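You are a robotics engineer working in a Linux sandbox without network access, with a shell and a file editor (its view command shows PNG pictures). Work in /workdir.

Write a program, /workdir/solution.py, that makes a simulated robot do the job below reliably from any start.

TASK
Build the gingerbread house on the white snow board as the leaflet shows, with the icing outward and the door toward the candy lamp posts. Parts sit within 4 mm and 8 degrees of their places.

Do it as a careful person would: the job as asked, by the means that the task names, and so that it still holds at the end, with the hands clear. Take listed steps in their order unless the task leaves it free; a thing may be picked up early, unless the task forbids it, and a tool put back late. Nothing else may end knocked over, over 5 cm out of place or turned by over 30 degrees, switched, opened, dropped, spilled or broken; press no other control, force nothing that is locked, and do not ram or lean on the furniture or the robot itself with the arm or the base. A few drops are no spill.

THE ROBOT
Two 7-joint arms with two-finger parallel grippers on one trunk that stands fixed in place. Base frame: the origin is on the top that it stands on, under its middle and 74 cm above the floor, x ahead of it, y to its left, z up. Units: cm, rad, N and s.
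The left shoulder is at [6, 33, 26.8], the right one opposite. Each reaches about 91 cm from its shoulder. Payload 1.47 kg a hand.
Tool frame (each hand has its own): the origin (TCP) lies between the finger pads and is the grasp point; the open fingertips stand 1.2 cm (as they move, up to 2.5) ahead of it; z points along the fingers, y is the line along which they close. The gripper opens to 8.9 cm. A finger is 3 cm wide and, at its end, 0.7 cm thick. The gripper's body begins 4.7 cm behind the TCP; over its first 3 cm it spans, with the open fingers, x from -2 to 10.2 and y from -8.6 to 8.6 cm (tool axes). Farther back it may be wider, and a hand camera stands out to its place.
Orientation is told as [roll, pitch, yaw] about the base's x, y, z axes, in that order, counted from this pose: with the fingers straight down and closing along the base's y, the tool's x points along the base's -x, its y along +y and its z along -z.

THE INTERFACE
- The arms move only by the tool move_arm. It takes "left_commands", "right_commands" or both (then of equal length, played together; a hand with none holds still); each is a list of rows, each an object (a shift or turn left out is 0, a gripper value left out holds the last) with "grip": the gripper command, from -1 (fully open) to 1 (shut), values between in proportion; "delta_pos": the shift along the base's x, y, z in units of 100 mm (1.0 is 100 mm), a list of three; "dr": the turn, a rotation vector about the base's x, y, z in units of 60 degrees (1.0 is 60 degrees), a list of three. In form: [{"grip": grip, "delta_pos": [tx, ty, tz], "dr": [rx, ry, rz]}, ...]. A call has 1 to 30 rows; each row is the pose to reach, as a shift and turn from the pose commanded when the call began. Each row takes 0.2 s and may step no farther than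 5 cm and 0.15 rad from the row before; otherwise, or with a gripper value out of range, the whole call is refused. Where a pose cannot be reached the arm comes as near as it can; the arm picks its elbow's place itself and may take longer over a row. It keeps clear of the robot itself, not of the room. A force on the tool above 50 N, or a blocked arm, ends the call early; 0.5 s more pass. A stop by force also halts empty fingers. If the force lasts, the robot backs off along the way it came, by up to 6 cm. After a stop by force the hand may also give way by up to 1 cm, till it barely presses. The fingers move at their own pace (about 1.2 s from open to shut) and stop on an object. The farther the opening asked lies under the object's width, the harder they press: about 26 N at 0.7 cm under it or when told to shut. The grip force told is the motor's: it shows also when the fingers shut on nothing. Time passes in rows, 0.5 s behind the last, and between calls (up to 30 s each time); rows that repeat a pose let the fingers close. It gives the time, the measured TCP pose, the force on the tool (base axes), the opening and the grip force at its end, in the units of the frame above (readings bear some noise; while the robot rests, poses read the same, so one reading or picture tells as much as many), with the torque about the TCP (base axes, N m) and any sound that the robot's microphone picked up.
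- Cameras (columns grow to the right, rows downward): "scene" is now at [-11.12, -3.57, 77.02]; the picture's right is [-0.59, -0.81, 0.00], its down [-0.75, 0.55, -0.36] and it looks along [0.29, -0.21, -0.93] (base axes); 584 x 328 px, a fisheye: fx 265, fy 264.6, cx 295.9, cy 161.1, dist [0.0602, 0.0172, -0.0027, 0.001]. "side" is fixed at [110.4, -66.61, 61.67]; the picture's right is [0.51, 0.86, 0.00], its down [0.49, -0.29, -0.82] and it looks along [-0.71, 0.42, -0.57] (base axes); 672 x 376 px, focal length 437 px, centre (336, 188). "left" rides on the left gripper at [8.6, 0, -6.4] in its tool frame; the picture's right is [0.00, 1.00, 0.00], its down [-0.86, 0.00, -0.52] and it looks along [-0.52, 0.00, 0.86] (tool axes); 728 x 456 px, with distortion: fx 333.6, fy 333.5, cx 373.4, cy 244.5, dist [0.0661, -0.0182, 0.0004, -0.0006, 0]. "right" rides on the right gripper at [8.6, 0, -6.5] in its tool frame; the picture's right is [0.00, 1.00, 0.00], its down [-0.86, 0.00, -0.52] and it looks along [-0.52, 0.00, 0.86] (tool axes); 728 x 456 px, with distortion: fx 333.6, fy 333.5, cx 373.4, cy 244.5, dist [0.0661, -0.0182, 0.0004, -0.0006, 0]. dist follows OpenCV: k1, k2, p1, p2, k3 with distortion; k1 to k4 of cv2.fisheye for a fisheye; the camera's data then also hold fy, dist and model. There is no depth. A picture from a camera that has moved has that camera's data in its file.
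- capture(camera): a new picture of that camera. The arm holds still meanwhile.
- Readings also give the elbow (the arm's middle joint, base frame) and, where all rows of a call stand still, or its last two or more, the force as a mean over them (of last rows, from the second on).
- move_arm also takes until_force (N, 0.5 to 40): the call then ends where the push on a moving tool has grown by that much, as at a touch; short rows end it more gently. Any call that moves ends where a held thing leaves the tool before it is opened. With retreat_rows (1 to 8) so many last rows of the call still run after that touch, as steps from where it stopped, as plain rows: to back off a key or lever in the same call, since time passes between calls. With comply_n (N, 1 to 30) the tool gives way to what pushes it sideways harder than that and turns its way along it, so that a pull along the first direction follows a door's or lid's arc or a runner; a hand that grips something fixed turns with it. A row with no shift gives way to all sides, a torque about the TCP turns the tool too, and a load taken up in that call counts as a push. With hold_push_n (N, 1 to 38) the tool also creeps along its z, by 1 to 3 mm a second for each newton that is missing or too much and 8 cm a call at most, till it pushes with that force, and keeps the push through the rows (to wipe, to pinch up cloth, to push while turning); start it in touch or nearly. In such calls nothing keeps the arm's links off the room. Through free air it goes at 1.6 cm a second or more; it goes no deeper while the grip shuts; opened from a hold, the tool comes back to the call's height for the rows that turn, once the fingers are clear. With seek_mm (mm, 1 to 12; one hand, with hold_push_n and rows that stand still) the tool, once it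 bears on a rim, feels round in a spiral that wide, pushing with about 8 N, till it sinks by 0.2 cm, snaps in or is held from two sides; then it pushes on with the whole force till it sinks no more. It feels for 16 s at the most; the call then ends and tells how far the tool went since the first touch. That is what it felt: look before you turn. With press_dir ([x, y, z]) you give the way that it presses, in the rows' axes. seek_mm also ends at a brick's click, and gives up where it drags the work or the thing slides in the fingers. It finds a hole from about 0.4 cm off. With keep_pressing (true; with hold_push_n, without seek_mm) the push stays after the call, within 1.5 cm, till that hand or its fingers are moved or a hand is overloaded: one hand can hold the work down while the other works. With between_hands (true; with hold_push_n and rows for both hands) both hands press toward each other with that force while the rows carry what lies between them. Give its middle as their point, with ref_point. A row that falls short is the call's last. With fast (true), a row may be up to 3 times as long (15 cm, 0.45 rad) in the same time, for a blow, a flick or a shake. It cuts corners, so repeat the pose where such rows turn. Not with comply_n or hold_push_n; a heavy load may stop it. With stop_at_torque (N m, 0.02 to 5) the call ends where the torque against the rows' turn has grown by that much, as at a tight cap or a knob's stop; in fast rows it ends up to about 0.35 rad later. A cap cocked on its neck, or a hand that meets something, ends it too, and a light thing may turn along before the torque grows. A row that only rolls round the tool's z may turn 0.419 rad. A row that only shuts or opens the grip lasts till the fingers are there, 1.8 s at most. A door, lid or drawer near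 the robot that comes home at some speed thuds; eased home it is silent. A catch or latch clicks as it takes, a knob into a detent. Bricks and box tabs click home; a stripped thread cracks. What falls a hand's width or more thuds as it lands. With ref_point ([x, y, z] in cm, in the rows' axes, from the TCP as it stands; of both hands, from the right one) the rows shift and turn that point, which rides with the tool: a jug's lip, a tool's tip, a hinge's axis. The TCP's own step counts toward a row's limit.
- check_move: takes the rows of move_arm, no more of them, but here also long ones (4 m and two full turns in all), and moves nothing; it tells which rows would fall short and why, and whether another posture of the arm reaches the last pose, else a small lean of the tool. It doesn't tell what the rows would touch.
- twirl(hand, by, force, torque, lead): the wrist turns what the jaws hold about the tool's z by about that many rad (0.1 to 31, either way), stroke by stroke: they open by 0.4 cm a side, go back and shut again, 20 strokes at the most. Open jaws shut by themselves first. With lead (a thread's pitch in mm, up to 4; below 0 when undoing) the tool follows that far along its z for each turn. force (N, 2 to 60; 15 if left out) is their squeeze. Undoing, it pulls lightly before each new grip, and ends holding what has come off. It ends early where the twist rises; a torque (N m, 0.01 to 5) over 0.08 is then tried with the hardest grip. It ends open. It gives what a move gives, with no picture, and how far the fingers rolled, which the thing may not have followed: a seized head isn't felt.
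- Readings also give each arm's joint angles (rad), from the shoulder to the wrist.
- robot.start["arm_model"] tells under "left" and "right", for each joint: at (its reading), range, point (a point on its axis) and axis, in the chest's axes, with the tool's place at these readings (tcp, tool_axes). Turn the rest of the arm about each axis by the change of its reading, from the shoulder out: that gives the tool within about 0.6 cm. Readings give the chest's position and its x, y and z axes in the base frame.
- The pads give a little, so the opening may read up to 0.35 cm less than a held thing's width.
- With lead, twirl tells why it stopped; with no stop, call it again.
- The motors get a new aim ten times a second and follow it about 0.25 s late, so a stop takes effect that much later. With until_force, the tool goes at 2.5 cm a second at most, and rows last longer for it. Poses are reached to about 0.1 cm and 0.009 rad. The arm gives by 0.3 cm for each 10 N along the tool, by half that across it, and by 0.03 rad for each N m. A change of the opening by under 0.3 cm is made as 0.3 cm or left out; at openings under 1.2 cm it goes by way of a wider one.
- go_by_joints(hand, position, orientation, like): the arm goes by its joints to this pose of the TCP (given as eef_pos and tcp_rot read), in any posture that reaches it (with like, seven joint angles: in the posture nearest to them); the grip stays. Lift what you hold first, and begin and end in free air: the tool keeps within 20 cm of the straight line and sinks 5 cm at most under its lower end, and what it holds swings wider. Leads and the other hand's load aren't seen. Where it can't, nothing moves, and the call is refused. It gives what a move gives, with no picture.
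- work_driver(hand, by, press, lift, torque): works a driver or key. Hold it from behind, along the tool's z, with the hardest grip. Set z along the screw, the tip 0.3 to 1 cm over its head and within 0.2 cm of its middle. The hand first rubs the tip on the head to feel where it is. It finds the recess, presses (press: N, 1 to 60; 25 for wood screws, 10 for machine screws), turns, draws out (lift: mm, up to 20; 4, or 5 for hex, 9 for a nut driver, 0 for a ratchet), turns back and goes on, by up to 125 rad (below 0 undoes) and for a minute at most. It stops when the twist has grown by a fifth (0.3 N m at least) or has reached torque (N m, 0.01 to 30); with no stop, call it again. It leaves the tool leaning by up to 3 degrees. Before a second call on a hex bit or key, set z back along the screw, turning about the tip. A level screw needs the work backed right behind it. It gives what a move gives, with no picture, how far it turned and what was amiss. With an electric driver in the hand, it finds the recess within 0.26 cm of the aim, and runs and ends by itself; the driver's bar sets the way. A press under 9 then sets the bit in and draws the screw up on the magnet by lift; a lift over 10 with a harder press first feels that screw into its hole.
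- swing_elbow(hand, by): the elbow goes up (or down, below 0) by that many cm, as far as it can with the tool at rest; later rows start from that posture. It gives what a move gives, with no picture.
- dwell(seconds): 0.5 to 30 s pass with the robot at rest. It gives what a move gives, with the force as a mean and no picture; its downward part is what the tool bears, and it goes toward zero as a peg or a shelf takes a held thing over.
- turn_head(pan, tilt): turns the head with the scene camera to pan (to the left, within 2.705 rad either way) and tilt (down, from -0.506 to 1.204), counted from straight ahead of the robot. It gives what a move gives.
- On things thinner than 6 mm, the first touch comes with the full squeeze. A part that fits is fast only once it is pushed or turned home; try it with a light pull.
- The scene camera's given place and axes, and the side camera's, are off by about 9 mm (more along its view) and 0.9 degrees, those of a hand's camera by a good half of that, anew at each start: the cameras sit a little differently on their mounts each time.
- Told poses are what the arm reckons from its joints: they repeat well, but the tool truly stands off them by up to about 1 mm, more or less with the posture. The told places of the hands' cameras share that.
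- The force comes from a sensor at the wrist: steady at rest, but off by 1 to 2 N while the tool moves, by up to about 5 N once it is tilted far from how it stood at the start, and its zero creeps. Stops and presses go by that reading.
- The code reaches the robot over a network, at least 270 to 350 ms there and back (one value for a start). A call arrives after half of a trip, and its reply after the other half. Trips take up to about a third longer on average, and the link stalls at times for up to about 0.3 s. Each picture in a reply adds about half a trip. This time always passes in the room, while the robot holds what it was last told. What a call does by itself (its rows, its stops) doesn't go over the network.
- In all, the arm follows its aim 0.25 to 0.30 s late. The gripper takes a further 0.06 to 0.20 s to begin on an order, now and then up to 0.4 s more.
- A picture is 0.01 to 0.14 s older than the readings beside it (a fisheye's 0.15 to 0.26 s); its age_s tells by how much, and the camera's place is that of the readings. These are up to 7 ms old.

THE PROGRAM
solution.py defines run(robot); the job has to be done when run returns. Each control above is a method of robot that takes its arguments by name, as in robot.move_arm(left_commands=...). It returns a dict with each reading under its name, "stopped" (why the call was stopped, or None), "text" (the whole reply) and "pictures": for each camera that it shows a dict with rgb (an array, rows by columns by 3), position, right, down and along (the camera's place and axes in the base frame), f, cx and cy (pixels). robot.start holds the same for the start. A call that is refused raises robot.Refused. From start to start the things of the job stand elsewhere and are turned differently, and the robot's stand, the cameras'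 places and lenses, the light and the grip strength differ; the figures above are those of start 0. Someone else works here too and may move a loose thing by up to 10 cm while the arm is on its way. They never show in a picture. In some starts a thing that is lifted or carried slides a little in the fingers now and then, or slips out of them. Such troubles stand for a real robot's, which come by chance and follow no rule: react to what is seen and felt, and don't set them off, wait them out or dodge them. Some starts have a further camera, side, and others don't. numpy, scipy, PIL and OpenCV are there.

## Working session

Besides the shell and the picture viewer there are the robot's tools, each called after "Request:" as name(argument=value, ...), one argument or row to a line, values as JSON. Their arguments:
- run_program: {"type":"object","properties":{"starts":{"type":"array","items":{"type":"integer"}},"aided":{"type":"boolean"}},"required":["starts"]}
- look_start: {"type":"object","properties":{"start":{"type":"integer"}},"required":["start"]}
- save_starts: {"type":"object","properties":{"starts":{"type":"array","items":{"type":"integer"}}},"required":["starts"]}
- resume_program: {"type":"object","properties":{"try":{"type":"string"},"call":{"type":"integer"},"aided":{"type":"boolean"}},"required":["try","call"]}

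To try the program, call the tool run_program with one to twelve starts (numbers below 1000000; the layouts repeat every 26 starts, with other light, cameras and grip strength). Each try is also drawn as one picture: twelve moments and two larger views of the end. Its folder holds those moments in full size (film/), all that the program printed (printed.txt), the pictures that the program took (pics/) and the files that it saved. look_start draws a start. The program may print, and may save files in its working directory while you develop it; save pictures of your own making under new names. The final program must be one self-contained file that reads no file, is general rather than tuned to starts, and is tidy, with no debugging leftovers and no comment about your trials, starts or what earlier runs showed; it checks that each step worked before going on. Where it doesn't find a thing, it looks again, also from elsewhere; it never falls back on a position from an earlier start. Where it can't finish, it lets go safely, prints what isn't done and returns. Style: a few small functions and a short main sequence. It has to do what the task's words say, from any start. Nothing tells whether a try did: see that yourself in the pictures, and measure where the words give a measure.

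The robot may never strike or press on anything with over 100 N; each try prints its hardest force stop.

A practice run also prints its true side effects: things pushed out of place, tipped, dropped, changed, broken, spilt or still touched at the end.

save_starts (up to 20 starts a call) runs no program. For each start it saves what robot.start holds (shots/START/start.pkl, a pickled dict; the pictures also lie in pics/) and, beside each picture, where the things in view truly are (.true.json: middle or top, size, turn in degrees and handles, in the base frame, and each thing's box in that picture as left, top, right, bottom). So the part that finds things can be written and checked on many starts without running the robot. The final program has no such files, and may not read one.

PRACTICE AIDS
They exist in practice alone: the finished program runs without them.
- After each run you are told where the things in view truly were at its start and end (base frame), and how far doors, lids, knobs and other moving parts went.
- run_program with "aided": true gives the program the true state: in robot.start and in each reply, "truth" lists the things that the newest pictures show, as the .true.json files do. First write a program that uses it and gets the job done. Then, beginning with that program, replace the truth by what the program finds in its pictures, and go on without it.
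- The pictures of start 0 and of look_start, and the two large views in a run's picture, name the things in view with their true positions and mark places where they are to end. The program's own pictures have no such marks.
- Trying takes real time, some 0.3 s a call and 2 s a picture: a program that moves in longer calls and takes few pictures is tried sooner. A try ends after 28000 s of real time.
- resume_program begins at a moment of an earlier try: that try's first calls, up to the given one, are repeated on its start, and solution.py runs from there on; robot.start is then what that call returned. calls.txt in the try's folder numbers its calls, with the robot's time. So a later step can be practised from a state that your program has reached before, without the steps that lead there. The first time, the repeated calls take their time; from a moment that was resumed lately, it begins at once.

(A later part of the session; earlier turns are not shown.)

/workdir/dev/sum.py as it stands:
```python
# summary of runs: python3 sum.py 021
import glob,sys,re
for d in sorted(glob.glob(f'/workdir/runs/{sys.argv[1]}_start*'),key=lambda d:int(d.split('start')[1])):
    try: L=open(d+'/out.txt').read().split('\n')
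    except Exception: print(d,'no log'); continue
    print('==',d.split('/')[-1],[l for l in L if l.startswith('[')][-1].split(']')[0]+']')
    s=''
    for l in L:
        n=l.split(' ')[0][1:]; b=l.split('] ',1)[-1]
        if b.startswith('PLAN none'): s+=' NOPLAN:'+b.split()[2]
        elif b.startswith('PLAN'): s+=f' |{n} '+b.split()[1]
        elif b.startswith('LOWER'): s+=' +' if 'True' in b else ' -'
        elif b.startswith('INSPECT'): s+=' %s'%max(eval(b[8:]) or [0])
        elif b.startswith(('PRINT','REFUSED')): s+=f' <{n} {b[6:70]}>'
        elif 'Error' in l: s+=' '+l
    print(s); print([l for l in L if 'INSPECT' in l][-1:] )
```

```bash
cd /workdir/dev; cat src/d_*.py src/e_*.py src/f_*.py
```

```text
# ---------------------------------------------------------------- searching

LEVEL, UPRIGHT, LOOSE = (1, 1, 0, 0, 0, 3), (.5, .3, .1, 3, 1, 2), (.5, .5, .3, 8, 8, 8)


def best_fit(thing, seeds, views, others, spread, least=0., chance=.25, favour=0, **options):
    """Fits the thing from each seed and keeps the best pose at which the least share of its edges shows, or None.

    chance is the share that a wrong pose may reach as well; favour is the head start of the first seeds.
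    """
    results = [(-np.inf, None)]
    for n, thing.pose in enumerate(seeds):
        hits, expected = fit(thing, views, others, spread, **options)
        if (hits >= least * (expected + 10) and has_its_colours(thing, views, others)
                and not any(other.encloses(thing.middle()) for other in others)):
            results.append((hits - chance * expected - favour * np.log1p(n), thing.pose))
    thing.pose = max(results, key=lambda result: result[0])[1]
    return thing.pose is not None


def patches(views, colour, least):
    """Outlines (x, y) of the large flat areas that have the colour in over this share of the views."""
    cell, corner = .25, np.array([0, -50])
    grid = np.stack([*np.meshgrid(np.arange(400), np.arange(280)), np.full((280, 400), 1.1 / cell)], -1)
    votes = counts = 0
    for view in views:
        classes, shown = view.classes_at(grid.reshape(-1, 3) * cell + (*corner, 0))
        votes, counts = votes + (classes & colour > 0), counts + (shown & (classes & (DARK | colour) != DARK))
    mask = np.uint8(votes > least * counts).reshape(grid.shape[:2])
    for step, size in ((cv2.MORPH_OPEN, 2), (cv2.MORPH_CLOSE, 7), (cv2.MORPH_OPEN, 7 if least else 2)):
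        mask = cv2.morphologyEx(mask, step, np.ones((size, size), np.uint8))
    outlines = [cv2.convexHull(c) for c in cv2.findContours(mask, cv2.RETR_EXTERNAL, cv2.CHAIN_APPROX_NONE)[0]]
    return [np.float32(o[:, 0] * cell + corner) for o in outlines if cv2.contourArea(o) * cell ** 2 > 150]


def flat_seeds(shape, views):
    """Poses of the board, rack or tray that fit a patch of its colour."""
    size = np.ptp(shape.edges[:, 0, :2], axis=0)
    for outline in patches(views, *((WHITE, .6) if shape is BOARD else (BLUE, 0))):
        middle, sides, angle = cv2.minAreaRect(outline)
        for quarter in range(4):
            if abs(np.roll(sides, quarter) - size).max() < 5:
                yield move(*middle) @ turn(z=angle + 90 * quarter)


def sightings(view, colour, radius, bridge, known):
    """Eye, ray and likely range of each blob of the colour that no known thing explains."""
    mask = cv2.morphologyEx(view.classes & colour, cv2.MORPH_CLOSE, np.ones((bridge, bridge), np.uint8))
    count, labels, _, centres = cv2.connectedComponentsWithStats(mask)
    sizes = ndimage.maximum(cv2.distanceTransform(mask, cv2.DIST_L2, 3), labels, range(count))
    new = (view.expect(centres, known)[1] & colour == 0) & (sizes > 3)
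    return [(view.pose[:3, 3], ray, view.lens[0, 0] * radius / size)
            for ray, size in zip(view.rays(centres)[new], sizes[new])]


def meetings(lines):
    """The places where lines of sight meet each other, the best attested first, or else come down to the table."""
    points = []
    for (a, u, range_a), (b, v, range_b) in itertools.combinations(lines, 2):
        s, t = np.linalg.lstsq(np.c_[u, -v], b - a, rcond=None)[0]
        point, miss = (a + s * u + b + t * v) / 2, norm(a + s * u - b - t * v)
        if miss < .6 and u @ v < .99 and 0 < point[2] < 16 and .55 < s / range_a < 1.4 and .55 < t / range_b < 1.4:
            points.append(point)
    points, places = np.array(points), []
    while len(points) and len(places) < 12:
        near = norm(points[:, None] - points, axis=2) < 1
        group = near[near.sum(1).argmax()]
        places.append(np.median(points[group], axis=0))
        points = points[~group]
    for eye, ray, likely in lines:
        t = (1.8 - eye[2]) / ray[2]
        if .55 < t / likely < 1.4 and len(places) < 30 and all(norm(eye + t * ray - p) > 1 for p in places):
            places.append(eye + t * ray)
    return places


def loose_seeds(shape, views, known):
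    """For each blob like a roof's knob, the stick or a lamp's head, the poses whose colours agree best."""
    colour, radius, bridge, height, leans, spins = {
        ROOF: (RED, 1, 3, 1.6, (0, 15, 40), range(0, 180, 12)),
        STICK: (RED, .75, 13, 0, (0, 25, 55), range(0, 180, 8)),
        LAMP: (YELLOW, .8, 3, 4.7, (0, 30, 60, 73, 86), [0])}[shape]
    turns = np.array([turn(z=way) @ turn(y=lean) @ turn(z=spin) @ move(z=-height) for lean in leans for spin in spins
                      for way in range(0, 360 if lean else 1, 10 if shape is LAMP else 45)])
    points = np.einsum("tij,nj->tni", turns[:, :3, :3], shape.marks[:, :3]) + turns[:, None, :3, 3]
    for place in meetings([line for view in views for line in sightings(view, colour, radius, bridge, known)]):
        seen = [view.classes_at((points + place).reshape(-1, 3))[0].reshape(len(turns), -1) for view in views]
        agree = (np.array(seen) & shape.marks[:, 3].astype(int) > 0).mean((0, 2))
        agree -= np.maximum(0, -(points + place)[..., 2].min(1))
        yield from (move(*place) @ turns[i] for i in {agree.argmax(), agree[:len(spins)].argmax()})


def face_colours(thing, views, others):
    """The colours that points on the thing's visible faces should have, and those that they do have."""
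    points, pairs = apply(thing.pose, thing.shape.marks[:, :3]), []
    for view in views:
        (seen, shown), pixels = view.classes_at(points), view.project(points)
        depth, colour, _ = view.expect(pixels, [thing])
        pairs.append(np.array([colour, seen])[:, shown & (depth < view.expect(pixels, others)[0])])
    return np.hstack(pairs)


def has_its_colours(thing, views, others):
    colour, seen = face_colours(thing, views, others)
    telling = colour & ~(WHITE | DARK)
    return thing.shape is BOARD or np.count_nonzero(seen & telling) >= .15 * (np.count_nonzero(telling) - 6)


def icing_votes(wall, views, others):
    """How many more points of the wall's door or windows look iced than plain."""
    colour, seen = face_colours(wall, views, others)
    return np.where(seen & GINGER, -1, 1)[colour & WHITE > 0].sum()


# ---------------------------------------------------------------- the arm

SHOULDER = np.array([6, -33, 26.8])


class Setback(Exception):
    """Something didn't go as planned; the step has to begin anew."""


def pointing(yaw, pitch=0.):
    """The tool pointing down, its camera facing along yaw, the fingers tipped that way by pitch."""
    return turn(z=yaw) @ turn(y=180 - pitch)


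def wrist(pose):
    return apply(pose, (0, 0, -24.7)) - SHOULDER


def spare_reach(pose):
    """How much farther in or out the arm could hold the tool like this."""
    along = wrist(pose) @ pose[:3, 2]
    span = np.hypot(along, np.sqrt(abs(norm(wrist(pose)) ** 2 - along ** 2)) - 7.6)
    return min(span - 14, 64.3 - span)


def attitude(pose):
    """The tool's lean (a rotation vector), the arm's bearing, and the wrist's twist against that (0 to 360)."""
    lean = unit(np.array([pose[1, 2], -pose[0, 2]])) * angle_of(-pose[2, 2])
    level = turn(*-lean) @ pose
    bearing, yaw = np.degrees(np.arctan2([wrist(pose)[1], -level[1, 0]], [wrist(pose)[0], -level[0, 0]]))
    return lean, bearing, (yaw - bearing) % 360


def path(poses, step=4., angle=7.):
    """Small steps through the poses, turning the way round that spares the wrist its stop."""
    ends = [np.array([*pose[:3, 3], *lean, bearing + twist])
            for pose, (lean, bearing, twist) in zip(poses, map(attitude, poses))]
    return [move(*c[:3]) @ turn(*c[3:5]) @ pointing(c[5]) for a, b in zip(ends, ends[1:])
            for c in np.linspace(a, b, int(2 + max(norm((b - a)[:3]) / step, norm((b - a)[3:]) / angle)))[1:]]


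HOME = move(45, -25, 32) @ pointing(90)


def reachable(pose):
    """The pose, drawn toward home as far as the arm's reach asks."""
    for _ in range(20):
        if spare_reach(pose) < .3:
            pose = move(*unit(HOME[:2, 3] - pose[:2, 3])) @ pose
    return pose


class Arm:
    """The right arm: pose is where its tool was measured, aim where it was last sent."""

    def __init__(self, robot):
        self.robot = robot
        self.read(robot.start)

    def read(self, reply, aim=None):
        roll, pitch, yaw = np.degrees(reply["right_tcp_rot"])
        self.pose = move(*reply["right_eef_pos"]) @ turn(z=yaw) @ turn(y=pitch) @ turn(x=roll) @ pointing(0)
        self.width, self.squeeze = reply["right_grip_width"], reply["right_finger_force"]
        self.joints, self.stopped = reply["right_joint angles"], reply.get("stopped")
        if aim is None:
            self.aim = self.pose
        else:
            error = inv(aim) @ self.pose
            self.aim = aim @ move(*.3 * error[:3, 3]) @ turn(*.3 * rotvec(error))

    def rows(self, poses):
        rows, turned = [], np.zeros(3)
        for pose in poses:
            short = rotvec(pose @ inv(self.aim))
            turned = min((short, short - 360 * unit(short)), key=lambda way: norm(way - turned))
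            rows.append({"delta_pos": ((pose - self.aim)[:3, 3] / 10).tolist(), "dr": (turned / 60).tolist()})
        return rows

    def follow(self, poses, **options):
        """Moves through these poses; False where something stopped the arm."""
        for first in range(0, len(poses), 20):
            part = poses[first:first + 20]
            reply = self.robot.move_arm(right_commands=self.rows(part), **options)
            arrived = not reply["stopped"] and norm(reply["right_eef_pos"] - part[-1][:3, 3]) < .5
            self.read(reply, part[-1] if arrived else None)
            if not arrived:
                return False
        return True

    def glide(self, *poses, step=4.):
        if not self.follow(path([self.aim, *poses], step)):
            raise Setback(self.stopped or "the arm fell short of its aim")

    def feel(self, pose, step=.15, force=4):
        """Moves slowly to the pose, but not against a resistance; gives the distance that is left."""
        for _ in range(3):
            before = self.pose[:3, 3]
            arrived = self.follow(path([self.aim, pose], step, step * 10), until_force=force)
            if arrived or norm(self.pose[:3, 3] - before) < .2:
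                break
        return norm((self.pose - pose)[:3, 3])

    def can_follow(self, *poses):
        steps = path([self.aim, *poses], 40, 45)[:30]
        return "short" not in self.robot.check_move(right_commands=self.rows(steps))["text"]

    def open_to(self, width):
        self.read(self.robot.move_arm(right_commands=[{"grip": 1 - width / 4.45}]), self.aim)

    def unwind(self):
        """Takes the home pose with the elbow straight up."""
        self.read(self.robot.go_by_joints(hand="right", position=HOME[:3, 3].tolist(), orientation=[0, 0, np.pi / 2],
                                          like=[.2, 0, 0, 1.8, 0, 1.2, 1.77]))

    def get_ready(self):
        """Parks the left arm out of the way and brings the right one home."""
        start = np.array(self.robot.start["left_eef_pos"])
        places = [*np.linspace(start, (*start[:2], 42), 9), *np.linspace((*start[:2], 42), (30, 30, 42), 18)]
        self.robot.move_arm(left_commands=[{"delta_pos": ((place - start) / 10).tolist()} for place in places])
        self.follow([up(self.aim, height) for height in np.linspace(0, 36 - self.aim[2, 3], 8)])
        self.unwind()


# ---------------------------------------------------------------- the job

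def grips(height, yaws, *ways):
    """Tool poses in a part's frame, each with its drawback; a way is (pitch, shift, sink, drawback)."""
    return [(move(z=height) @ pointing(yaw, pitch) @ move(-shift, 0, sink - TIP), drawback)
            for yaw in yaws for pitch, shift, sink, drawback in ways]


def both_ways(*ways):
    return [(s * pitch, s * shift, *rest) for pitch, shift, *rest in ways for s in (1, -1)]


# How a kind of part is handled.
#   grips, opening, thickness, squeeze: where it is taken, and the fingers' width before, on and under it
#   spins, axes: the turns that leave it the same, and the axes that have to agree with its place
#   entry, high, low: it comes down from high to low over its place, shifted and turned by entry, either way
#   stand: in that attitude, its foot meets the board this far over its place
#   push: how hard it may be pushed home
#   rest: it is let go this far over its place
#   least: so much of its outline shows where it is found
Kind = namedtuple("Kind", "grips opening thickness squeeze spins axes entry high low stand push rest least",
                  defaults=((0, 180), (1, 2), (0, 0), 4.5, 1.8, None, 9, 0, .3))
GABLE_KIND = Kind(grips(7.7, (0, 180), (20, -.4, 1.8, 0), (10, -.4, 1.6, 1), (0, 0, 1.2, 2), (-15, 0, .5, 3)),
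                  2.2, .69, .2, spins=[0], entry=(.75, 0), high=6.5, stand=1.27)
KINDS = {
    WINDOW_GABLE: GABLE_KIND,
    DOOR_GABLE: GABLE_KIND,
    SIDE_WALL: Kind(grips(5, (0, 180), (12, 0, 2.4, 0), (0, 0, 2.4, .5), (0, 0, .8, 2), *both_ways((8, 1.2, .8, 3))),
                    2.2, .69, .2, spins=[0], entry=(0, 22), high=10, stand=1.3),
    FIR: Kind(grips(5, (0, 180), (15, 0, 2.2, 0), (0, 0, 2.2, .5), (0, 0, 1, 2), *both_ways((20, .5, .8, 3))),
              2.2, .69, .62, high=6, least=.18),
    ROOF: Kind(grips(1.4, range(0, 360, 45), (0, 0, .58, 0), *both_ways((12, .8, .44, .5), (24, .8, .33, 1.5))),
               4, 2.05, 1.45, high=4, low=1.5, push=4),
    STICK: Kind(grips(0, (90, 270), (0, 0, .9, 0), (0, 0, .45, 2),
                      *both_ways((15, .8, .75, .2), (25, .8, .68, .5), (15, .8, .28, 2.5))),
                2.6, 1.2, .7, axes=[1], push=4, rest=1.1, least=.25),
    LAMP: Kind(grips(4.6, range(0, 360, 15), (0, 0, 2.2, 0), (0, 0, 1, 1), (0, 0, .5, 2),
                     *both_ways(*[(pitch, shift, sink, drawback) for pitch in (15, 30, 45)
                                  for shift, sink, drawback in ((0, 2, 0), (0, 1, 1), (0, .5, 2), (-.7, .4, 3))])),
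               3, 1.6, 1.07, spins=range(0, 360, 30), axes=[2], entry=(1.9, 0), stand=.06, least=.22),
}

# A fallen lamp is taken by its shaft and stood up on the emptied tray, or else laid down there for a better grip.
FALLEN = Kind([grip for pitch, height, sink in ((55, 1.4, -.5), (65, 1.75, -.2), (78, 2, .15), (90, 2.2, .35),
                                                (102, 2.25, 0), (115, 3.1, -.3), (125, 3.9, -.6))
               for grip in grips(height, (0, 180), *both_ways((pitch, 0, sink, abs(pitch - 65) / 30)))],
              2, .96, .45, spins=[0])
LYING = 86  # a lamp's tilt when it lies on a level top
SPOTS = [move(-5.5, y, 1) @ turn(z=-90) for y in (-1, 4)]
SPOTS += [move(-5.5, y, 1.5) @ turn(z=way) @ turn(y=-LYING) for way in (100, -80) for y in (-3, 3)]

# The leaflet's steps, with each part's place on the board.
Step = namedtuple("Step", "name shape place")
STEPS = [
    Step("window gable", WINDOW_GABLE, move(0, 7.93, 1.2) @ turn(z=180)),
    Step("door gable", DOOR_GABLE, move(0, -2.93, 1.2)),
    Step("right wall", SIDE_WALL, move(5.14, 2.5, 1.2) @ turn(z=90)),
    Step("left wall", SIDE_WALL, move(-5.14, 2.5, 1.2) @ turn(z=-90)),
    Step("left roof", ROOF, move(0, 2.5, 12.57) @ turn(y=-40) @ move(-4.38)),
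    Step("right roof", ROOF, move(0, 2.5, 12.57) @ turn(y=40) @ move(4.38)),
    Step("ridge stick", STICK, move(0, 2.5, 13.1)),
    Step("right lamp post", LAMP, move(*SOCKETS[0], 1.2)),
    Step("left lamp post", LAMP, move(*SOCKETS[1], 1.2)),
    Step("fir", FIR, move(*SLOT, 1.2)),
]


def misfit(part, place):
    """How far the part is from a place, where 1 stands for 4 mm or 8 degrees."""
    kind = KINDS[part.shape]
    cosine = max((inv(place @ turn(z=spin)) @ part.pose).diagonal()[list(kind.axes)].min() for spin in kind.spins)
    return max(norm(part.middle() - apply(place, part.shape.middle)) / .4, angle_of(cosine) / 8)


def aside(grip, along, across):
    """A shift of a held part along the fingers' pads and across them."""
    x, y = grip[:2, 1]
    return move(across * x + along * y, across * y - along * x)


def standoff(pose, height=0.):
    """The tool drawn back from a grip, and raised."""
    return up(pose @ move(z=-3), height)


def strain(pose):
    """How awkward it is for the arm to grip or let go at this pose (inf if it can't)."""
    lean, _, twist = attitude(pose)
    spare = min(spare_reach(pose), spare_reach(up(pose, 4)))
    if norm(lean) > 68 or spare < .2:
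        return np.inf
    return (norm(lean) / 35) ** 2 + ((twist - 180) / 170) ** 4 + max(0, abs(twist - 180) - 150) / 8 + 1 / (spare + .3)


def crowding(poses, opening, things):
    """How little room the hand has at these poses (inf if too little)."""
    total = 0
    for pose in poses:
        gaps = np.array([Thing(gripper(opening), pose).gap(thing) for thing in things])
        if gaps.min() < .25:
            return np.inf
        total += (np.maximum(0, 1.4 - gaps) + 30 * np.maximum(0, .45 - gaps)).sum()
    return total


def plan(arm, part, kind, place, others):
    """The best grip on the part, with the spin and entry for its place; None if there is none."""
    @functools.cache
    def crowding_at_pick(n):
        pose = part.pose @ kind.grips[n][0]
        return crowding([pose @ move(z=-.4), standoff(pose), standoff(pose, 5)], kind.opening, [part, *others])

    def entries(grip):
        return [aside(grip, 0, s * kind.entry[0]) @ turn(z=s * kind.entry[1]) for s in (1, -1)]

    queue = [(cost + strain(place @ turn(z=spin) @ grip) + strain(up(place, kind.low) @ turn(z=spin) @ entry @ grip),
              False, n, spin, k)
             for n, (grip, drawback) in enumerate(kind.grips) if (cost := drawback + 2 * strain(part.pose @ grip)) < np.inf
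             for k, entry in enumerate(entries(grip)) for spin in kind.spins]
    heapq.heapify(queue)
    while queue and queue[0][0] < np.inf:
        cost, judged, n, spin, k = heapq.heappop(queue)
        grip, target = kind.grips[n][0], place @ turn(z=spin)
        pick, put = part.pose @ grip, up(target, kind.rest) @ grip
        entry = up(target, kind.stand or kind.low) @ entries(grip)[k] @ grip
        if judged:
            if arm.can_follow(standoff(pick, 5), pick, up(pick, 4), up(entry, 3), put):
                return grip, turn(z=spin), entries(grip)[k]
        elif crowding_at_pick(n) < np.inf:
            cost += crowding([put @ move(z=-.4), entry, standoff(put, 3)], kind.opening, others)
            heapq.heappush(queue, (cost + crowding_at_pick(n), True, n, spin, k))
    return None
```

```bash
cd /workdir/dev; cat src/g_*.py src/h_*.py
```

```text
# ---------------------------------------------------------------- keeping track of the things

SURVEY = [  # the point looked at, the camera's distance, yaw and pitch
    ((70, -13, 0), 40, 70, -10), ((50, -19, 0), 30, 100, -10), ((24, -18, 0), 36, 130, 0),
    ((18, -21, 0), 36, 200, -15), ((50, -19, 0), 30, 190, -15), ((42, -21, 0), 32, 260, -10),
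    ((70, -15, 0), 38, 290, -15)]
FINDING_ORDER = [SIDE_WALL, SIDE_WALL, DOOR_GABLE, WINDOW_GABLE, FIR, ROOF, ROOF, STICK, LAMP, LAMP]
IN_HAND, AT_REST, STEADY = (.15, .1, .25, 1, 2.5, 1, .02), (.3, .3, .03, 0, 0, 3), (.15, .15, 0, 0, 0, .5)
JOLTS = [np.eye(4), move(z=1.2)] + [jolt for s in (-1, 1) for jolt in (
    move(z=.5) @ turn(y=5 * s), move(y=.35 * s) @ turn(x=-4 * s), move(.6 * s), move(y=.7 * s))]


def viewpoint(point, distance, yaw, pitch):
    """The tool pose from which the hand camera looks at the point."""
    return move(*point) @ pointing(yaw, pitch) @ move(.52 * distance - 8.6, 0, 6.5 - .854 * distance)


def settle(part):
    """Rolls a round part's pose to a set way up, and tilts a lamp's to the way it must stand or lie."""
    x, y, z = part.pose[2, :3]
    if part.shape is STICK:
        part.pose = part.pose @ turn(y=np.degrees(np.arctan2(x, z)))
    elif part.shape is LAMP:
        excess = sum(angle_of(z) - rest for rest in (0, LYING) if abs(angle_of(z) - rest) < 7)
        part.pose = part.pose @ turn(z=np.degrees(np.arctan2(y, x))) @ move(z=4) @ turn(y=excess) @ move(z=-4)


class Site:
    """Where the things are, as far as the pictures have shown; built tells which part was put at which place."""

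    def __init__(self):
        self.board, self.rack, self.tray = Thing(BOARD), Thing(RACK), Thing(TRAY)
        self.parts = [Thing(shape) for shape in FINDING_ORDER]
        self.fixtures, self.mount = [Thing(FIXTURES, np.eye(4))], np.eye(4)
        self.built, self.held = {}, None

    def known(self, but=None):
        return [t for t in (self.board, self.rack, self.tray, *self.parts) if t.pose is not None and t is not but]

    def obstacles(self, but=None):
        return self.fixtures + self.known(but)

    def track(self, thing, views, spread=None, seeds=(), **options):
        """Refits a thing where it was or at the seeds, unless it is hidden; forgets it where the pictures deny it."""
        before, others, spread = thing.pose, self.known(thing), spread or self.spread(thing)
        hits, expected = fit(thing, views, others, spread, **options)
        if expected < 20:
            thing.pose = before
        elif hits < .8 * expected and seeds:
            best_fit(thing, seeds, views, others, spread, .6 * self.least(thing), .55, 3, **options)
        elif hits < .6 * self.least(thing) * expected or not has_its_colours(thing, views, others):
            thing.pose = None
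        return thing.pose is not None

    def measure_house(self, views):
        """Refits the built parts, which may have shifted or may hang askew; False if one of them is gone."""
        for part, place in self.built.items():
            part.pose = self.board.pose @ place
        shown = [part for part in self.built if not (part.shape is SIDE_WALL and self.is_covered(part))]
        for part in shown:
            middle = move(*part.shape.middle)
            if not self.track(part, views, seeds=[part.pose @ middle @ jolt @ inv(middle) for jolt in JOLTS]):
                del self.built[part]
        return all(part in self.built for part in shown)

    def spread(self, thing):
        return LEVEL if thing not in self.parts else LOOSE if thing.shape in (ROOF, STICK, LAMP) else UPRIGHT

    def least(self, thing):
        return KINDS[thing.shape].least if thing in self.parts else .4 if thing is self.board else .2

    def seeds(self, part, views):
        seeds = [self.board.pose @ step.place for step in STEPS if step.shape is part.shape]
        if part.shape in (ROOF, STICK, LAMP):
            seeds += loose_seeds(part.shape, views, self.known())
        elif self.rack.pose is not None:
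            seeds += [self.rack.pose @ move(0, y, 1) @ turn(z=flip) for y in RACK_SLOTS for flip in (0, 180)]
        return seeds

    def find_board(self, views):
        """Finds the board, and with it how the camera sits on the hand and where the leaflet stands."""
        seeds = [*flat_seeds(BOARD, views)] + [self.board.pose] * (self.board.pose is not None)
        if not best_fit(self.board, seeds, views, self.known(self.board), LEVEL, reaches=(20, 12)):
            return False
        if not self.track(self.board, views, reaches=(16, 10, 6, 3, 3), mount_spread=(1,) * 6):
            return False
        self.mount = inv(views[0].told) @ views[0].pose
        for outline in patches(views, WHITE, .6) if len(self.fixtures) == 1 else ():
            away = outline.mean(0) - self.board.pose[:2, 3]
            if norm(away) > 18 and norm(outline.mean(0) - SHOULDER[:2]) > 25:
                corners = [(*corner + z * .5 * unit(away), z) for corner in outline for z in (0, 27)]
                self.fixtures.append(Thing(Shape((ANY, np.array(corners))), np.eye(4)))
        return True

    def search(self, views):
        """Measures the house, and looks for everything else anew."""
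        for part in set(self.parts) - set(self.built):
            part.pose = None
        self.measure_house(views)
        for stand in self.rack, self.tray:
            if stand.pose is None or not self.track(stand, views):
                best_fit(stand, [*flat_seeds(stand.shape, views)], views, self.known(), LEVEL, .15)
        missing = [part for part in self.parts if part.pose is None]
        for part in missing:
            best_fit(part, self.seeds(part, views), views, self.known(), self.spread(part), self.least(part))
        for part in missing:
            if part.pose is not None and KINDS[part.shape].spins == [0]:
                sides = [Thing(part.shape, part.pose @ turn(z=flip)) for flip in (0, 180)]
                part.pose = max(sides, key=lambda side: icing_votes(side, views, self.known(part))).pose
                self.track(part, views)

    def misfit(self, step):
        """How far the step's place is from being filled."""
        return min((misfit(part, self.board.pose @ step.place) for part in self.parts
                    if part.shape is step.shape and part.pose is not None and self.board.pose is not None),
                   default=np.inf)

    def is_covered(self, part):
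        return any(other.shape in (ROOF, STICK) and other.middle()[2] > part.middle()[2] + 1 and other.gap(part) < .5
                   for other in self.known(part))

    def spare_parts(self, step):
        """The parts that may go to the step's place, the nearest first."""
        def owner(part):
            misfits = {s.name: misfit(part, self.board.pose @ s.place) for s in STEPS if s.shape is part.shape}
            return min(misfits, key=misfits.get) if min(misfits.values()) < 4 else step.name

        parts = [part for part in self.parts if part.shape is step.shape and part.pose is not None]
        return sorted((part for part in parts if owner(part) == step.name and not self.is_covered(part)),
                      key=lambda part: norm(part.middle() - (self.board.pose @ step.place)[:3, 3]))


# ---------------------------------------------------------------- building

class Builder:
    """Looks, picks and puts. Of the held part, grip is the tool's pose in its frame and origin its former pose."""

    def __init__(self, robot):
        self.robot, self.arm, self.site = robot, Arm(robot), Site()
        self.kind = self.grip = self.origin = None

    def look(self):
        if self.site.held:
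            self.site.held.pose = self.arm.pose @ inv(self.grip)
        hand = Thing(gripper(round(self.arm.width, 1), with_camera=False), self.arm.pose)
        return View(self.robot.capture(camera="right")["pictures"]["right"], hand, self.site.mount)

    def room(self, pose):
        """The least gap that the hand and its load would have at this pose."""
        moving = [Thing(gripper(round(self.arm.width, 1)), pose)]
        if self.site.held:
            moving += [Thing(self.site.held.shape, up(pose, -sag) @ inv(self.grip)) for sag in (0, 2.5)]
        return min(a.gap(b) for a in moving for b in self.site.obstacles(self.site.held))

    def travel(self, goal):
        """Goes up, across at the lowest level that is clear, and down to the goal."""
        for level in np.arange(min(self.arm.aim[2, 3], goal[2, 3]), 42, 2):
            across = [reachable(up(pose, max(0, level - pose[2, 3]))) for pose in (self.arm.aim, goal)]
            if all(self.room(pose) > 2 for pose in across + path(across, 2.5, 12)):
                break
        self.arm.glide(across[0], *across, across[1], goal, step=3. if self.site.held else 4.)

    def go_home(self):
        self.travel(HOME)
        if abs(self.arm.joints[2]) > .3:
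            self.arm.unwind()

    def look_from(self, *place):
        pose = reachable(viewpoint(*place))
        while self.room(pose) < 2 and pose[2, 3] < 40:
            pose = reachable(up(pose, 2))
        self.travel(pose)
        return self.look()

    def survey(self, rounds=1):
        """Looks over the whole table so many times, from other sides, and more often while something is missing."""
        views = []
        self.arm.open_to(8.9)
        for done, shift in enumerate((0, 30, -35), 1):
            views += [self.look_from(point, distance, np.clip(yaw + shift, 60, 300), pitch)
                      for point, distance, yaw, pitch in SURVEY]
            if done >= min(rounds, 3) and self.site.find_board(views):
                self.site.search(views)
                if all(part.pose is not None for part in self.site.parts):
                    break
        self.go_home()

    def inspect(self):
        """Measures the board and the house from three sides."""
        self.arm.open_to(8.9)
        views = [self.look_from(apply(self.site.board.pose, (0, 0, 5)), 26, yaw, 0) for yaw in (240, 150, 65)]
        if not (self.site.track(self.site.board, views) and self.site.measure_house(views)):
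            raise Setback("a part isn't where it was put")
        self.go_home()

    def holds(self):
        return abs(self.arm.width - self.kind.thickness) < .4 and self.arm.squeeze > .7

    def pick(self, part, kind, grip):
        """Takes the part with this grip and lifts it clear."""
        self.kind, planned, views = kind, part.pose, []
        self.arm.open_to(kind.opening)
        self.travel(standoff(part.pose @ grip, 5))
        for back, step in (3, .5), (0, .2):
            views.append(self.look())
            for seen in views[-1:], views:
                part.pose = planned
                if not self.site.track(part, seen, AT_REST, pivot=move(*part.middle())) or misfit(part, planned) > 3:
                    raise Setback("a part has moved")
            if self.arm.feel(part.pose @ grip @ move(z=-back), step) > .4:
                self.withdraw()
                raise Setback("the fingers met something")
        for _ in range(4):
            self.arm.open_to(kind.squeeze)
            if self.holds() and self.arm.squeeze > 1.8:
                break
            self.arm.open_to(kind.thickness + .6)
        else:
            self.let_go()
            raise Setback("the fingers missed the part")
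        self.site.built.pop(part, None)
        self.site.held, self.grip, self.origin = part, inv(part.pose) @ self.arm.pose, part.pose
        self.arm.glide(up(self.arm.aim, 3), step=.5)

    def regard(self):
        """Checks the load, and measures it and the board under it."""
        view = self.look()
        if not self.holds():
            raise Setback("the part has slipped out")
        if not self.site.track(self.site.board, [view], STEADY):
            raise Setback("the board has moved")
        if self.site.held.shape is ROOF:
            self.measure_load(view)

    def measure_load(self, view):
        """Measures how a roof, which the camera sees well, sits in the fingers."""
        roof, tool = self.site.held, self.arm.pose
        squeezed = tool @ np.diag([1, self.arm.width / self.kind.thickness, 1, 1]) @ inv(tool)
        seeds = [squeezed @ up(tool @ turn(y=tilt), -slid) @ inv(self.grip) for tilt in (0, -8, 8) for slid in (0, .6)]
        roof.pose = seeds[0]
        if self.site.track(roof, [view], IN_HAND, seeds, pivot=tool):
            self.grip = move(*ROOF.middle) @ inv(move(*roof.middle()) @ turn(*rotvec(roof.pose))) @ tool
        roof.pose = tool @ inv(self.grip)

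    def over(self, place, height):
        """The tool's pose that holds its load this high over a place on the board."""
        return up(self.site.board.pose, height) @ place @ self.grip

    def gauge(self, place):
        """Stands the load beside its groove, which squares it and tells how far it has slid in the fingers."""
        self.arm.feel(self.over(place, self.kind.stand - .4), force=4 if self.kind is KINDS[LAMP] else self.kind.push)
        self.grip = up(self.grip, (self.arm.pose - self.over(place, self.kind.stand))[2, 3])
        self.arm.glide(self.over(place, self.kind.low), step=.4)

    def hook_in(self, place):
        """Sets one corner of a gable into the groove, slides it to the groove's end and lowers the other."""
        def tipped(along, height):
            return self.over(place @ move(along - 5.48) @ turn(y=-6) @ move(5.48), height)

        self.arm.feel(tipped(.6, 1.7), .3)
        self.arm.feel(tipped(.6, .5), force=8)
        self.arm.feel(tipped(-.4, .5), step=.08)
        corner = self.arm.aim @ inv(self.grip) @ move(-5.48)
        self.arm.feel(corner @ turn(y=6) @ inv(corner) @ self.arm.aim, force=10)

    def lower_into(self, place):
        """Lowers the load to its place; False if it stops short of it."""
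        if self.kind is GABLE_KIND:
            self.hook_in(place)
        else:
            self.arm.feel(self.over(place, self.kind.low - .1))
        seat = self.over(place, self.kind.rest)[2, 3]
        self.arm.feel(up(self.arm.aim, seat - .25 - self.arm.aim[2, 3]), force=self.kind.push)
        return self.arm.pose[2, 3] < seat + .45

    def put(self, place, entry):
        """Brings the load to its place on the board, and tries again a little aside while it doesn't go in."""
        part, kind = self.site.held, self.kind
        self.travel(reachable(self.over(place @ entry, kind.high)))
        for shift in (0, 0), (0, 0), (.28, 0), (-.28, 0), (0, .2), (0, -.2), (.55, 0), (-.55, 0):
            self.regard()
            self.arm.feel(self.over(place @ entry, kind.low), .4)
            if kind.stand:
                self.gauge(place @ entry)
            self.arm.feel(self.over(place, kind.low), .3)
            self.regard()
            if self.lower_into(place @ aside(self.grip, *shift)):
                self.site.built[part], part.pose = place, self.site.board.pose @ place
                self.let_go()
                return
            self.arm.glide(up(self.arm.aim, kind.low), step=.5)
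            self.arm.feel(self.over(place @ entry, (self.arm.aim - self.over(place, 0))[2, 3]), .3)
            self.arm.glide(reachable(up(self.arm.aim, 2)), step=1.)
        raise Setback("the part doesn't go into its place")

    def set_down(self, pose):
        """Sets the load down at this pose, away from the house."""
        part = self.site.held
        self.travel(reachable(up(pose, 4) @ self.grip))
        self.arm.feel(up(pose, -.3) @ self.grip)
        part.pose = self.arm.pose @ inv(self.grip)
        self.let_go()

    def let_go(self):
        self.arm.open_to(self.kind.opening)
        self.site.held = None
        self.withdraw()

    def withdraw(self):
        self.arm.glide(standoff(self.arm.aim), reachable(standoff(self.arm.aim, 5)), step=1.)

    def empty_hand(self):
        """Sets a held part down where it was taken, or forgets it if it has slipped out."""
        if self.site.held and self.holds():
            self.set_down(self.origin)
        elif self.site.held:
            self.site.held.pose, self.site.held = None, None

    def build_in(self, part, place):
        """Brings the part to this place on the board and measures the result; False if it can't be reached."""
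        kind = KINDS[part.shape]
        if choice := plan(self.arm, part, kind, self.site.board.pose @ place, self.site.obstacles(part)):
            grip, spin, entry = choice
            self.pick(part, kind, grip)
            self.put(place @ spin, entry)
            self.inspect()
        return bool(choice)

    def right(self, lamp):
        """Brings a fallen lamp to the tray and finds it anew; False if it can't be reached."""
        for spot in SPOTS if self.site.tray.pose is not None else ():
            if choice := plan(self.arm, lamp, FALLEN, self.site.tray.pose @ spot, self.site.obstacles(lamp)):
                self.pick(lamp, FALLEN, choice[0])
                self.set_down(self.site.tray.pose @ spot)
                self.survey()
                return True
        return False

    def work_on(self, step):
        for part in self.site.spare_parts(step):
            settle(part)
            if self.right(part) if part.shape is LAMP and part.pose[2, 2] < .8 else self.build_in(part, step.place):
                return
        raise Setback("no part for it is within reach")


def next_step(site, tries):
    """The first step that isn't done; a part that is nearly right is only set again while it is free and fresh."""
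    for step, later in zip(STEPS, STEPS[1:] + STEPS[-1:]):
        fresh = tries[step.name] < 3 and (later is step or not tries[later.name])
        if site.misfit(step) > (.75 if fresh else 1.1) and (site.misfit(step) > 3 or site.spare_parts(step)):
            return step
    return None


def run(robot):
    builder, tries, unsure = Builder(robot), Counter(), True
    builder.arm.get_ready()
    while (step := next_step(builder.site, tries)) and tries[step.name] < 8:
        try:
            if unsure:
                builder.empty_hand()
                builder.survey(tries[step.name])
                unsure = False
            else:
                tries[step.name] += 1
                builder.work_on(step)
        except (Setback, robot.Refused) as setback:
            print(f"{step.name}: {setback}")
            tries[step.name] += unsure
            unsure = True
    builder.empty_hand()
    builder.go_home()
    undone = [step.name for step in STEPS if builder.site.misfit(step) > 1]
    print("Not done: " + ", ".join(undone) if undone else "The house is built.")
```

```bash
cd /workdir/dev; python3 sum.py 023; cat sn.py; cat rp.py; cat wrap.py; cat f.sh; cat t6.py
```

```text
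== 023_start286 [430 1001s]
 |22 window + 0.17 |58 door + 0.16 |92 side + 0.2 |123 side + 0.28 |154 roof - + 0.33 |193 roof + 0.38 |223 stick + 0.38 NOPLAN:lamp NOPLAN:lamp |249 fallen <254 right lamp post: a part has moved> NOPLAN:lamp NOPLAN:lamp |273 fallen |309 fallen |344 lamp + 0.53 |373 lamp + 0.39 |403 fir + 0.53 <430 The house is built.>
['[429 1000s] INSPECT [0.29, 0.08, 0.0, 0.0, 0.37, 0.13, 0.13, 0.53, 0.18, 0.15]']
== 023_start291 [368 876s]
 |22 window + 0.21 |60 door + 0.2 |93 side + 0.24 |124 side + 0.49 |155 roof + 0.26 |183 roof + 0.2 |212 stick + 0.27 |239 fallen |274 lamp + 0.33 |306 lamp + 0.32 |338 fir + 0.48 <368 The house is built.>
['[367 874s] INSPECT [0.12, 0.08, 0.0, 0.0, 0.09, 0.14, 0.39, 0.48, 0.28, 0.2]']
== 023_start296 [375 918s]
 |37 window + 0.12 |72 door + 0.14 |104 side + 0.35 |135 side + 0.24 |166 roof + 0.27 |194 roof + 0.18 |224 stick + 0.37 |251 fallen |286 lamp + 0.43 |316 lamp + 0.37 |348 fir + 0.37 <375 The house is built.>
['[374 916s] INSPECT [0.19, 0.15, 0.0, 0.0, 0.23, 0.21, 0.28, 0.37, 0.3, 0.21]']
== 023_start299 [395 939s]
 |22 window + 0.11 |58 door + 0.17 |90 side + 0.28 |122 side + 0.28 |153 roof + 0.26 |180 roof + 0.26 |208 stick + 0.26 NOPLAN:lamp NOPLAN:lamp |235 fallen |269 fallen |304 lamp + 0.37 |333 lamp + 0.34 |366 fir + 0.46 <395 The house is built.>
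['[394 938s] INSPECT [0.18, 0.25, 0.0, 0.0, 0.18, 0.14, 0.46, 0.35, 0.33, 0.1]']
== 023_start301 [821 1631s]
 |22 window + 0.22 |59 door + 0.25 |91 side + 0.24 |123 side + 0.2 |154 roof + 0.23 |183 roof + 0.27 |212 stick + 0.31 NOPLAN:lamp NOPLAN:lamp |239 fallen |273 fallen |308 lamp + 0.45 NOPLAN:lamp NOPLAN:lamp NOPLAN:lamp NOPLAN:lamp NOPLAN:lamp NOPLAN:lamp <361 left lamp post: no part for it is within reach> NOPLAN:lamp NOPLAN:lamp NOPLAN:lamp NOPLAN:lamp NOPLAN:lamp NOPLAN:lamp <403 left lamp post: no part for it is within reach> NOPLAN:lamp NOPLAN:lamp NOPLAN:lamp NOPLAN:lamp NOPLAN:lamp NOPLAN:lamp <460 left lamp post: no part for it is within reach> NOPLAN:lamp NOPLAN:lamp NOPLAN:lamp NOPLAN:lamp NOPLAN:lamp NOPLAN:lamp <532 left lamp post: no part for it is within reach> NOPLAN:lamp NOPLAN:lamp NOPLAN:lamp NOPLAN:lamp NOPLAN:lamp NOPLAN:lamp <604 left lamp post: no part for it is within reach> NOPLAN:lamp NOPLAN:lamp NOPLAN:lamp NOPLAN:lamp NOPLAN:lamp NOPLAN:lamp <676 left lamp post: no part for it is within reach> NOPLAN:lamp NOPLAN:lamp NOPLAN:lamp NOPLAN:lamp NOPLAN:lamp NOPLAN:lamp <748 left lamp post: no part for it is within reach> NOPLAN:lamp NOPLAN:lamp NOPLAN:lamp NOPLAN:lamp NOPLAN:lamp NOPLAN:lamp <820 left lamp post: no part for it is within reach> <821 Not done: left lamp post, fir>
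['[337 808s] INSPECT [0.45, 0.29, 0.0, 0.0, 0.17, 0.13, 0.27, 0.16]']
== 023_start310 [395 920s]
 |22 window + 0.33 |58 door + 0.32 |91 side + 0.32 |122 side + 0.27 |154 roof + 0.25 |183 roof + 0.28 |211 stick + 0.44 NOPLAN:lamp NOPLAN:lamp |238 fallen |272 fallen |307 lamp + 0.37 |336 lamp + 0.34 |368 fir + 0.37 <395 The house is built.>
['[394 918s] INSPECT [0.35, 0.24, 0.0, 0.0, 0.24, 0.13, 0.37, 0.22, 0.18, 0.18]']
# offline access to snapshots: from sn import *; R=load('011_start0'); v,T,held=scene(R[i])
from rp import *
BY={v:k for k,v in NAMES.items()}
def load(d):
    R=pickle.load(open(f'/workdir/runs/{d}/snaps.pkl','rb'))
    pics=sorted(glob.glob(f'/workdir/runs/{d}/pics/*_right.png'))[1:]
    for r,p in zip(R,pics): r['pic']=p; r['run']=d
    return R
def view(r):
    hand=Thing(gripper(round(r['width'],1),with_camera=False),r['arm'])
    return View(dict(r['meta'],rgb=np.array(Image.open(r['pic']).convert('RGB'))),hand,r['mount'])
def scene(r):
    T=[Thing(BY[n],p) for n,p in r['things']]; S['truth']=r['truth']
    return view(r),T,(None if r['held'] is None else T[r['held']])
def tru(t,r):
    from rp import _KEY
    n=NAMES[t.shape]; c=[x for x in r['truth'] if _KEY[n] in x['name'] and (n=='tray' or 'roof board' not in x['name'])]
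    return min(c,key=lambda x:norm(x['centre']-t.middle())) if c else None
S['out']=open('/tmp/x','w')
# replay a recorded try offline: from rp import *; b=replay('010_start1', upto)
import glob,pickle,sys,os
from PIL import Image
_OUT='/tmp/replay.txt'
exec(''.join(open(f).read() for f in sorted(glob.glob('/workdir/dev/src/*.py')))+open('/workdir/dev/wrap.py').read())
from mont import mont
np.set_printoptions(precision=2,suppress=True,linewidth=170)
S=_S; NAMES=_NAMES; err=_err; VIEWS={}; SNAP={}
class End(BaseException): pass
class Fake:
    class Refused(Exception): pass
    def __init__(s,d,upto):
        s.d='/workdir/runs/'+d; s.start,s.calls=pickle.load(open(s.d+'/calls.pkl','rb')); s.n=0; s.upto=upto
        pics=sorted(glob.glob(s.d+'/pics/*_right.png'))[1:]; s.pic=dict(zip([i for i,c in enumerate(s.calls) if c[0]=='capture'],pics))
    def __getattr__(s,name):
        def call(**k):
            if s.n>=min(s.upto,len(s.calls)): raise End()
            n,kk,r=s.calls[s.n]
            if n!=name: sys.stdout.write(f'diverged at {s.n} {n} {name}\n'); raise End()
            s.n+=1
            if isinstance(r,str): raise s.Refused(r)
            if n=='capture': r=dict(r); r['pictures']={'right':dict(r['pictures']['right'],rgb=np.array(Image.open(s.pic[s.n-1]).convert('RGB')))}
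            return r
        return call
def _keep(r,b):
    n=len(S['calls']); VIEWS[n]=r; SNAP[n]=([Thing(t.shape,t.pose) for t in b.site.known()],S['truth'])
    for k in sorted(VIEWS)[:-30]: del VIEWS[k]
_hook(Builder,'look',_keep)
def replay(d,upto=10**9):
    S['calls'].clear(); VIEWS.clear()
    try: run(Fake(d,upto))
    except End: pass
    globals()['print']=__builtins__['print'] if isinstance(__builtins__,dict) else __builtins__.print
    return S['b']
def overlay(v,things,only=None,scale=2,reach=3):
    im=cv2.resize((np.clip(v.rgb,0,1)*255).astype(np.uint8),None,fx=scale,fy=scale,interpolation=cv2.INTER_CUBIC)
    for t in only or things:
        e=v.edges(t,[o for o in things if o is not t])
        if not e: continue
        m=v.match(*e[1:],reach)
        for p,a,d in zip(e[1],e[2],m):
            q=(p+.5)*scale-.5; col=(255,0,255) if np.isnan(d) else (0,255,0) if abs(d)<1.5 else (0,255,255)
            cv2.circle(im,tuple(np.int32(q*16)),20,col,-1,cv2.LINE_AA,4)
    return im
def pic(d,n):
    f=Fake(d,0); return f.pic[n-1]
def show(d,ns,name,truthz=True,cols=2,out='/tmp/a.png',scale=1):
    """overlay of the pre-fit estimate (as known when the picture was taken)"""
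    ims=[]
    for n in ns:
        b=replay(d,n); v=VIEWS[n]; T=SNAP[n][0]
        only=[t for t in T if NAMES[t.shape] in name]
        im=overlay(v,T,only,scale=2); ims.append(cv2.resize(im,None,fx=.5*scale,fy=.5*scale,interpolation=cv2.INTER_AREA))
    mont(ims,out,cols)


# ================================================================ development wrapper (not part of the final file)
import sys as _sys, pickle as _pickle, time as _time, traceback as _tb
_NAMES={WINDOW_GABLE:'window',DOOR_GABLE:'door',SIDE_WALL:'side',FIR:'fir',ROOF:'roof',STICK:'stick',LAMP:'lamp',BOARD:'board',RACK:'rack',TRAY:'tray'}
_KEY={'window':'window gable','door':'door gable','side':'side wall','fir':'fir','roof':'gingerbread roof','stick':'ridge stick','lamp':'lamp post','board':'snow','rack':'gingerbread rack','tray':'roof board'}
_S={'calls':[],'truth':[],'depth':0,'b':None,'t':0}
def _f(a,n=2): return '('+' '.join(f'{v:.{n}f}' for v in np.ravel(a))+')'
def _log(*a): _S['out'].write(f"[{len(_S['calls'])} {_S['t']:.0f}s] "+' '.join(map(str,a))+'\n'); _S['out'].flush()
def _err(t):
    if t.pose is None: return 'None'
    n=_NAMES[t.shape]; c=[x for x in _S['truth'] if _KEY[n] in x['name'] and (n=='tray' or 'roof board' not in x['name'])]
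    tilt=np.degrees(np.arccos(np.clip(t.pose[2,2],-1,1))); s=f"at{_f(t.middle(),1)} tilt {tilt:.0f}"
    if c:
        x=min(c,key=lambda x:norm(x['centre']-t.middle())); s+=f" ERR{_f(t.middle()-x['centre'],1)} ttilt {x['tilt']}"
    return s
class _Proxy:
    def __init__(s,r): s._r=r; s.start=r.start; s.Refused=r.Refused
    def __getattr__(s,name):
        def call(**k):
            try: r=getattr(s._r,name)(**k)
            except s.Refused as e:
                _S['calls'].append((name,k,str(e))); _log('REFUSED',name,e); raise
            d=dict(r); d['pictures']={c:{a:b for a,b in p.items() if a!='rgb'} for c,p in r.get('pictures',{}).items()}
            _S['calls'].append((name,k,d)); _S['t']=r.get('t',_S['t'])
            if name=='capture': _S['truth']=r.get('truth',[])
            if name=='check_move' and 'short' in r['text']: _log('check:',r['text'][:260].replace('\n',' '))
            if r.get('stopped'): _log('stop:',r['stopped'][:90],'F',r.get('right_contact_force'))
            return r
        return call
def _hook(owner,name,after):
    f=getattr(owner,name) if not isinstance(owner,dict) else owner[name]
    def g(*a,**k):
        r=f(*a,**k); after(r,*a,**k); return r
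    if isinstance(owner,dict): owner[name]=g
    else: setattr(owner,name,g)
def _fit(r,t,views,*a,**k): _S['fit']=r; _S.setdefault('fits',[]).append(r)
_hook(globals(),'fit',_fit)
def _bf(r,t,*a,**k):
    _log('  best',_NAMES[t.shape],sorted(_S['fits'],key=lambda r:r[1]/4-r[0])[:3],_err(t)); _S['fits']=[]
_hook(globals(),'best_fit',_bf)
def _tr(r,s,t,*a,**k):
    _log('  track',_NAMES[t.shape],_S['fit'],_err(t)); _S['fits']=[]
_hook(Site,'track',_tr)
def _pl(r,arm,part,kind,place,others):
    if r is None: _log('PLAN none',_NAMES[part.shape],_err(part)); return
    g=r[0]; a=attitude(part.pose@g); b=attitude(place@r[1]@g)
    _log('PLAN',('fallen' if kind is FALLEN else _NAMES[part.shape]),'drawback',[d for x,d in kind.grips if x is g],'tcp',_f(g[:3,3],1),'z',_f(g[:3,2]),'pick lean/twist',_f(a[0],0),round(a[2]),'put',_f(b[0],0),round(b[2]),'cpu',round(_time.process_time()))
_hook(globals(),'plan',_pl)
_hook(Arm,'feel',lambda r,s,*a,**k:_log('  feel left',round(r,2),'z',round(s.pose[2,3],2)) if r>.13 else None)
_hook(Arm,'open_to',lambda r,s,w:_log('  grip',w,s.width,s.squeeze) if w<2 else None)
_hook(Arm,'follow',lambda r,s,p,**k:_log('  follow failed',_f((s.pose-p[-1])[:3,3]),s.joints) if not r and not k else None)
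_hook(Builder,'regard',lambda r,s:_log('  load',_err(s.site.held),'grip',_f(s.grip[:3,3]),_f(s.grip[:3,2],2),'w',s.arm.width,s.arm.squeeze))
_hook(Builder,'measure_load',lambda r,s,v:_log('  measured',_err(s.site.held),'grip',_f(s.grip[:3,3]),_f(s.grip[:3,2],2)))
_hook(Builder,'gauge',lambda r,s,*a:_log('  gauged grip',_f(s.grip[:3,3])))
_hook(Builder,'lower_into',lambda r,s,p:_log('LOWER',r,_f(apply(inv(s.site.board.pose@p)@s.arm.pose@inv(s.grip),(0,0,0)))))
def _snap(r,b):
    K=b.site.known()
    _S.setdefault('snaps',[]).append(dict(n=len(_S['calls']),t=_S['t'],arm=b.arm.pose,width=b.arm.width,mount=b.site.mount,held=(K.index(b.site.held) if b.site.held else None),
      grip=b.grip,things=[(_NAMES[t.shape],t.pose) for t in K],truth=_S['truth'],meta=_S['calls'][-1][2]['pictures']['right'],caller=_sys._getframe(2).f_code.co_name+'/'+_sys._getframe(3).f_code.co_name))
_hook(Builder,'look',_snap)
_hook(Builder,'inspect',lambda r,s:_log('INSPECT',[round(float(s.site.misfit(x)),2) for x in STEPS if s.site.misfit(x)<9]))
_hook(Builder,'__init__',lambda r,s,*a:_S.update(b=s))
_run=run
def run(robot):
    _S['out']=open(globals().get('_OUT','out.txt'),'w'); globals()['print']=lambda *a:(_log('PRINT',*a),_sys.stdout.write(' '.join(map(str,a))+'\n'))
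    try: _run(_Proxy(robot))
    except Exception:
        _log(_tb.format_exc()); _sys.stdout.write(_tb.format_exc()[-400:])
    if '_OUT' not in globals():
        st=dict(robot.start); st['pictures']={}
        _pickle.dump((st,_S['calls']),open('calls.pkl','wb')); _pickle.dump(_S.get('snaps'),open('snaps.pkl','wb'))

f () 
{ 
    awk -v a=$2 -v b=$3 '{n=substr($1,2)+0} n>=a && n<=b' $1/out.txt | sed 's/stopped in row//; s/(right hand): the force on the tool changed by as much as was asked//; s/; the *F/F/' | cut -c1-${4:-190}
}
from tl import *
import sys
for f in sorted(glob.glob('../runs/009*/log.pkl'))[int(sys.argv[1]):int(sys.argv[2])]:
    L=load(f); TT=truths(L); V=[mkview(r) for r in L[:7]]; t0=time.time(); s=Site()
    s.find_board(V); s.search(V); out=[]
    for t in s.parts:
        if t.pose is None: out.append('None'); continue
        c=min([x for x in TT if x.shape is t.shape],key=lambda x:norm(x.middle()-t.middle())); d=norm(t.middle()-c.middle())
        fl=abs(rotvec(inv(c.pose)@t.pose)[2])>90 and t.shape in (SIDE_WALL,DOOR_GABLE,WINDOW_GABLE); O=s.known(t)
        out.append(f'{d:.1f}'+(' FLIP' if fl else '')+(f'[{icing_votes(t,V,O)}/{icing_votes(Thing(t.shape,t.pose@turn(z=180)),V,O)}]' if KINDS[t.shape].spins==[0] else ''))
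    print(f[8:20],' '.join(out),round(time.time()-t0,1))
```

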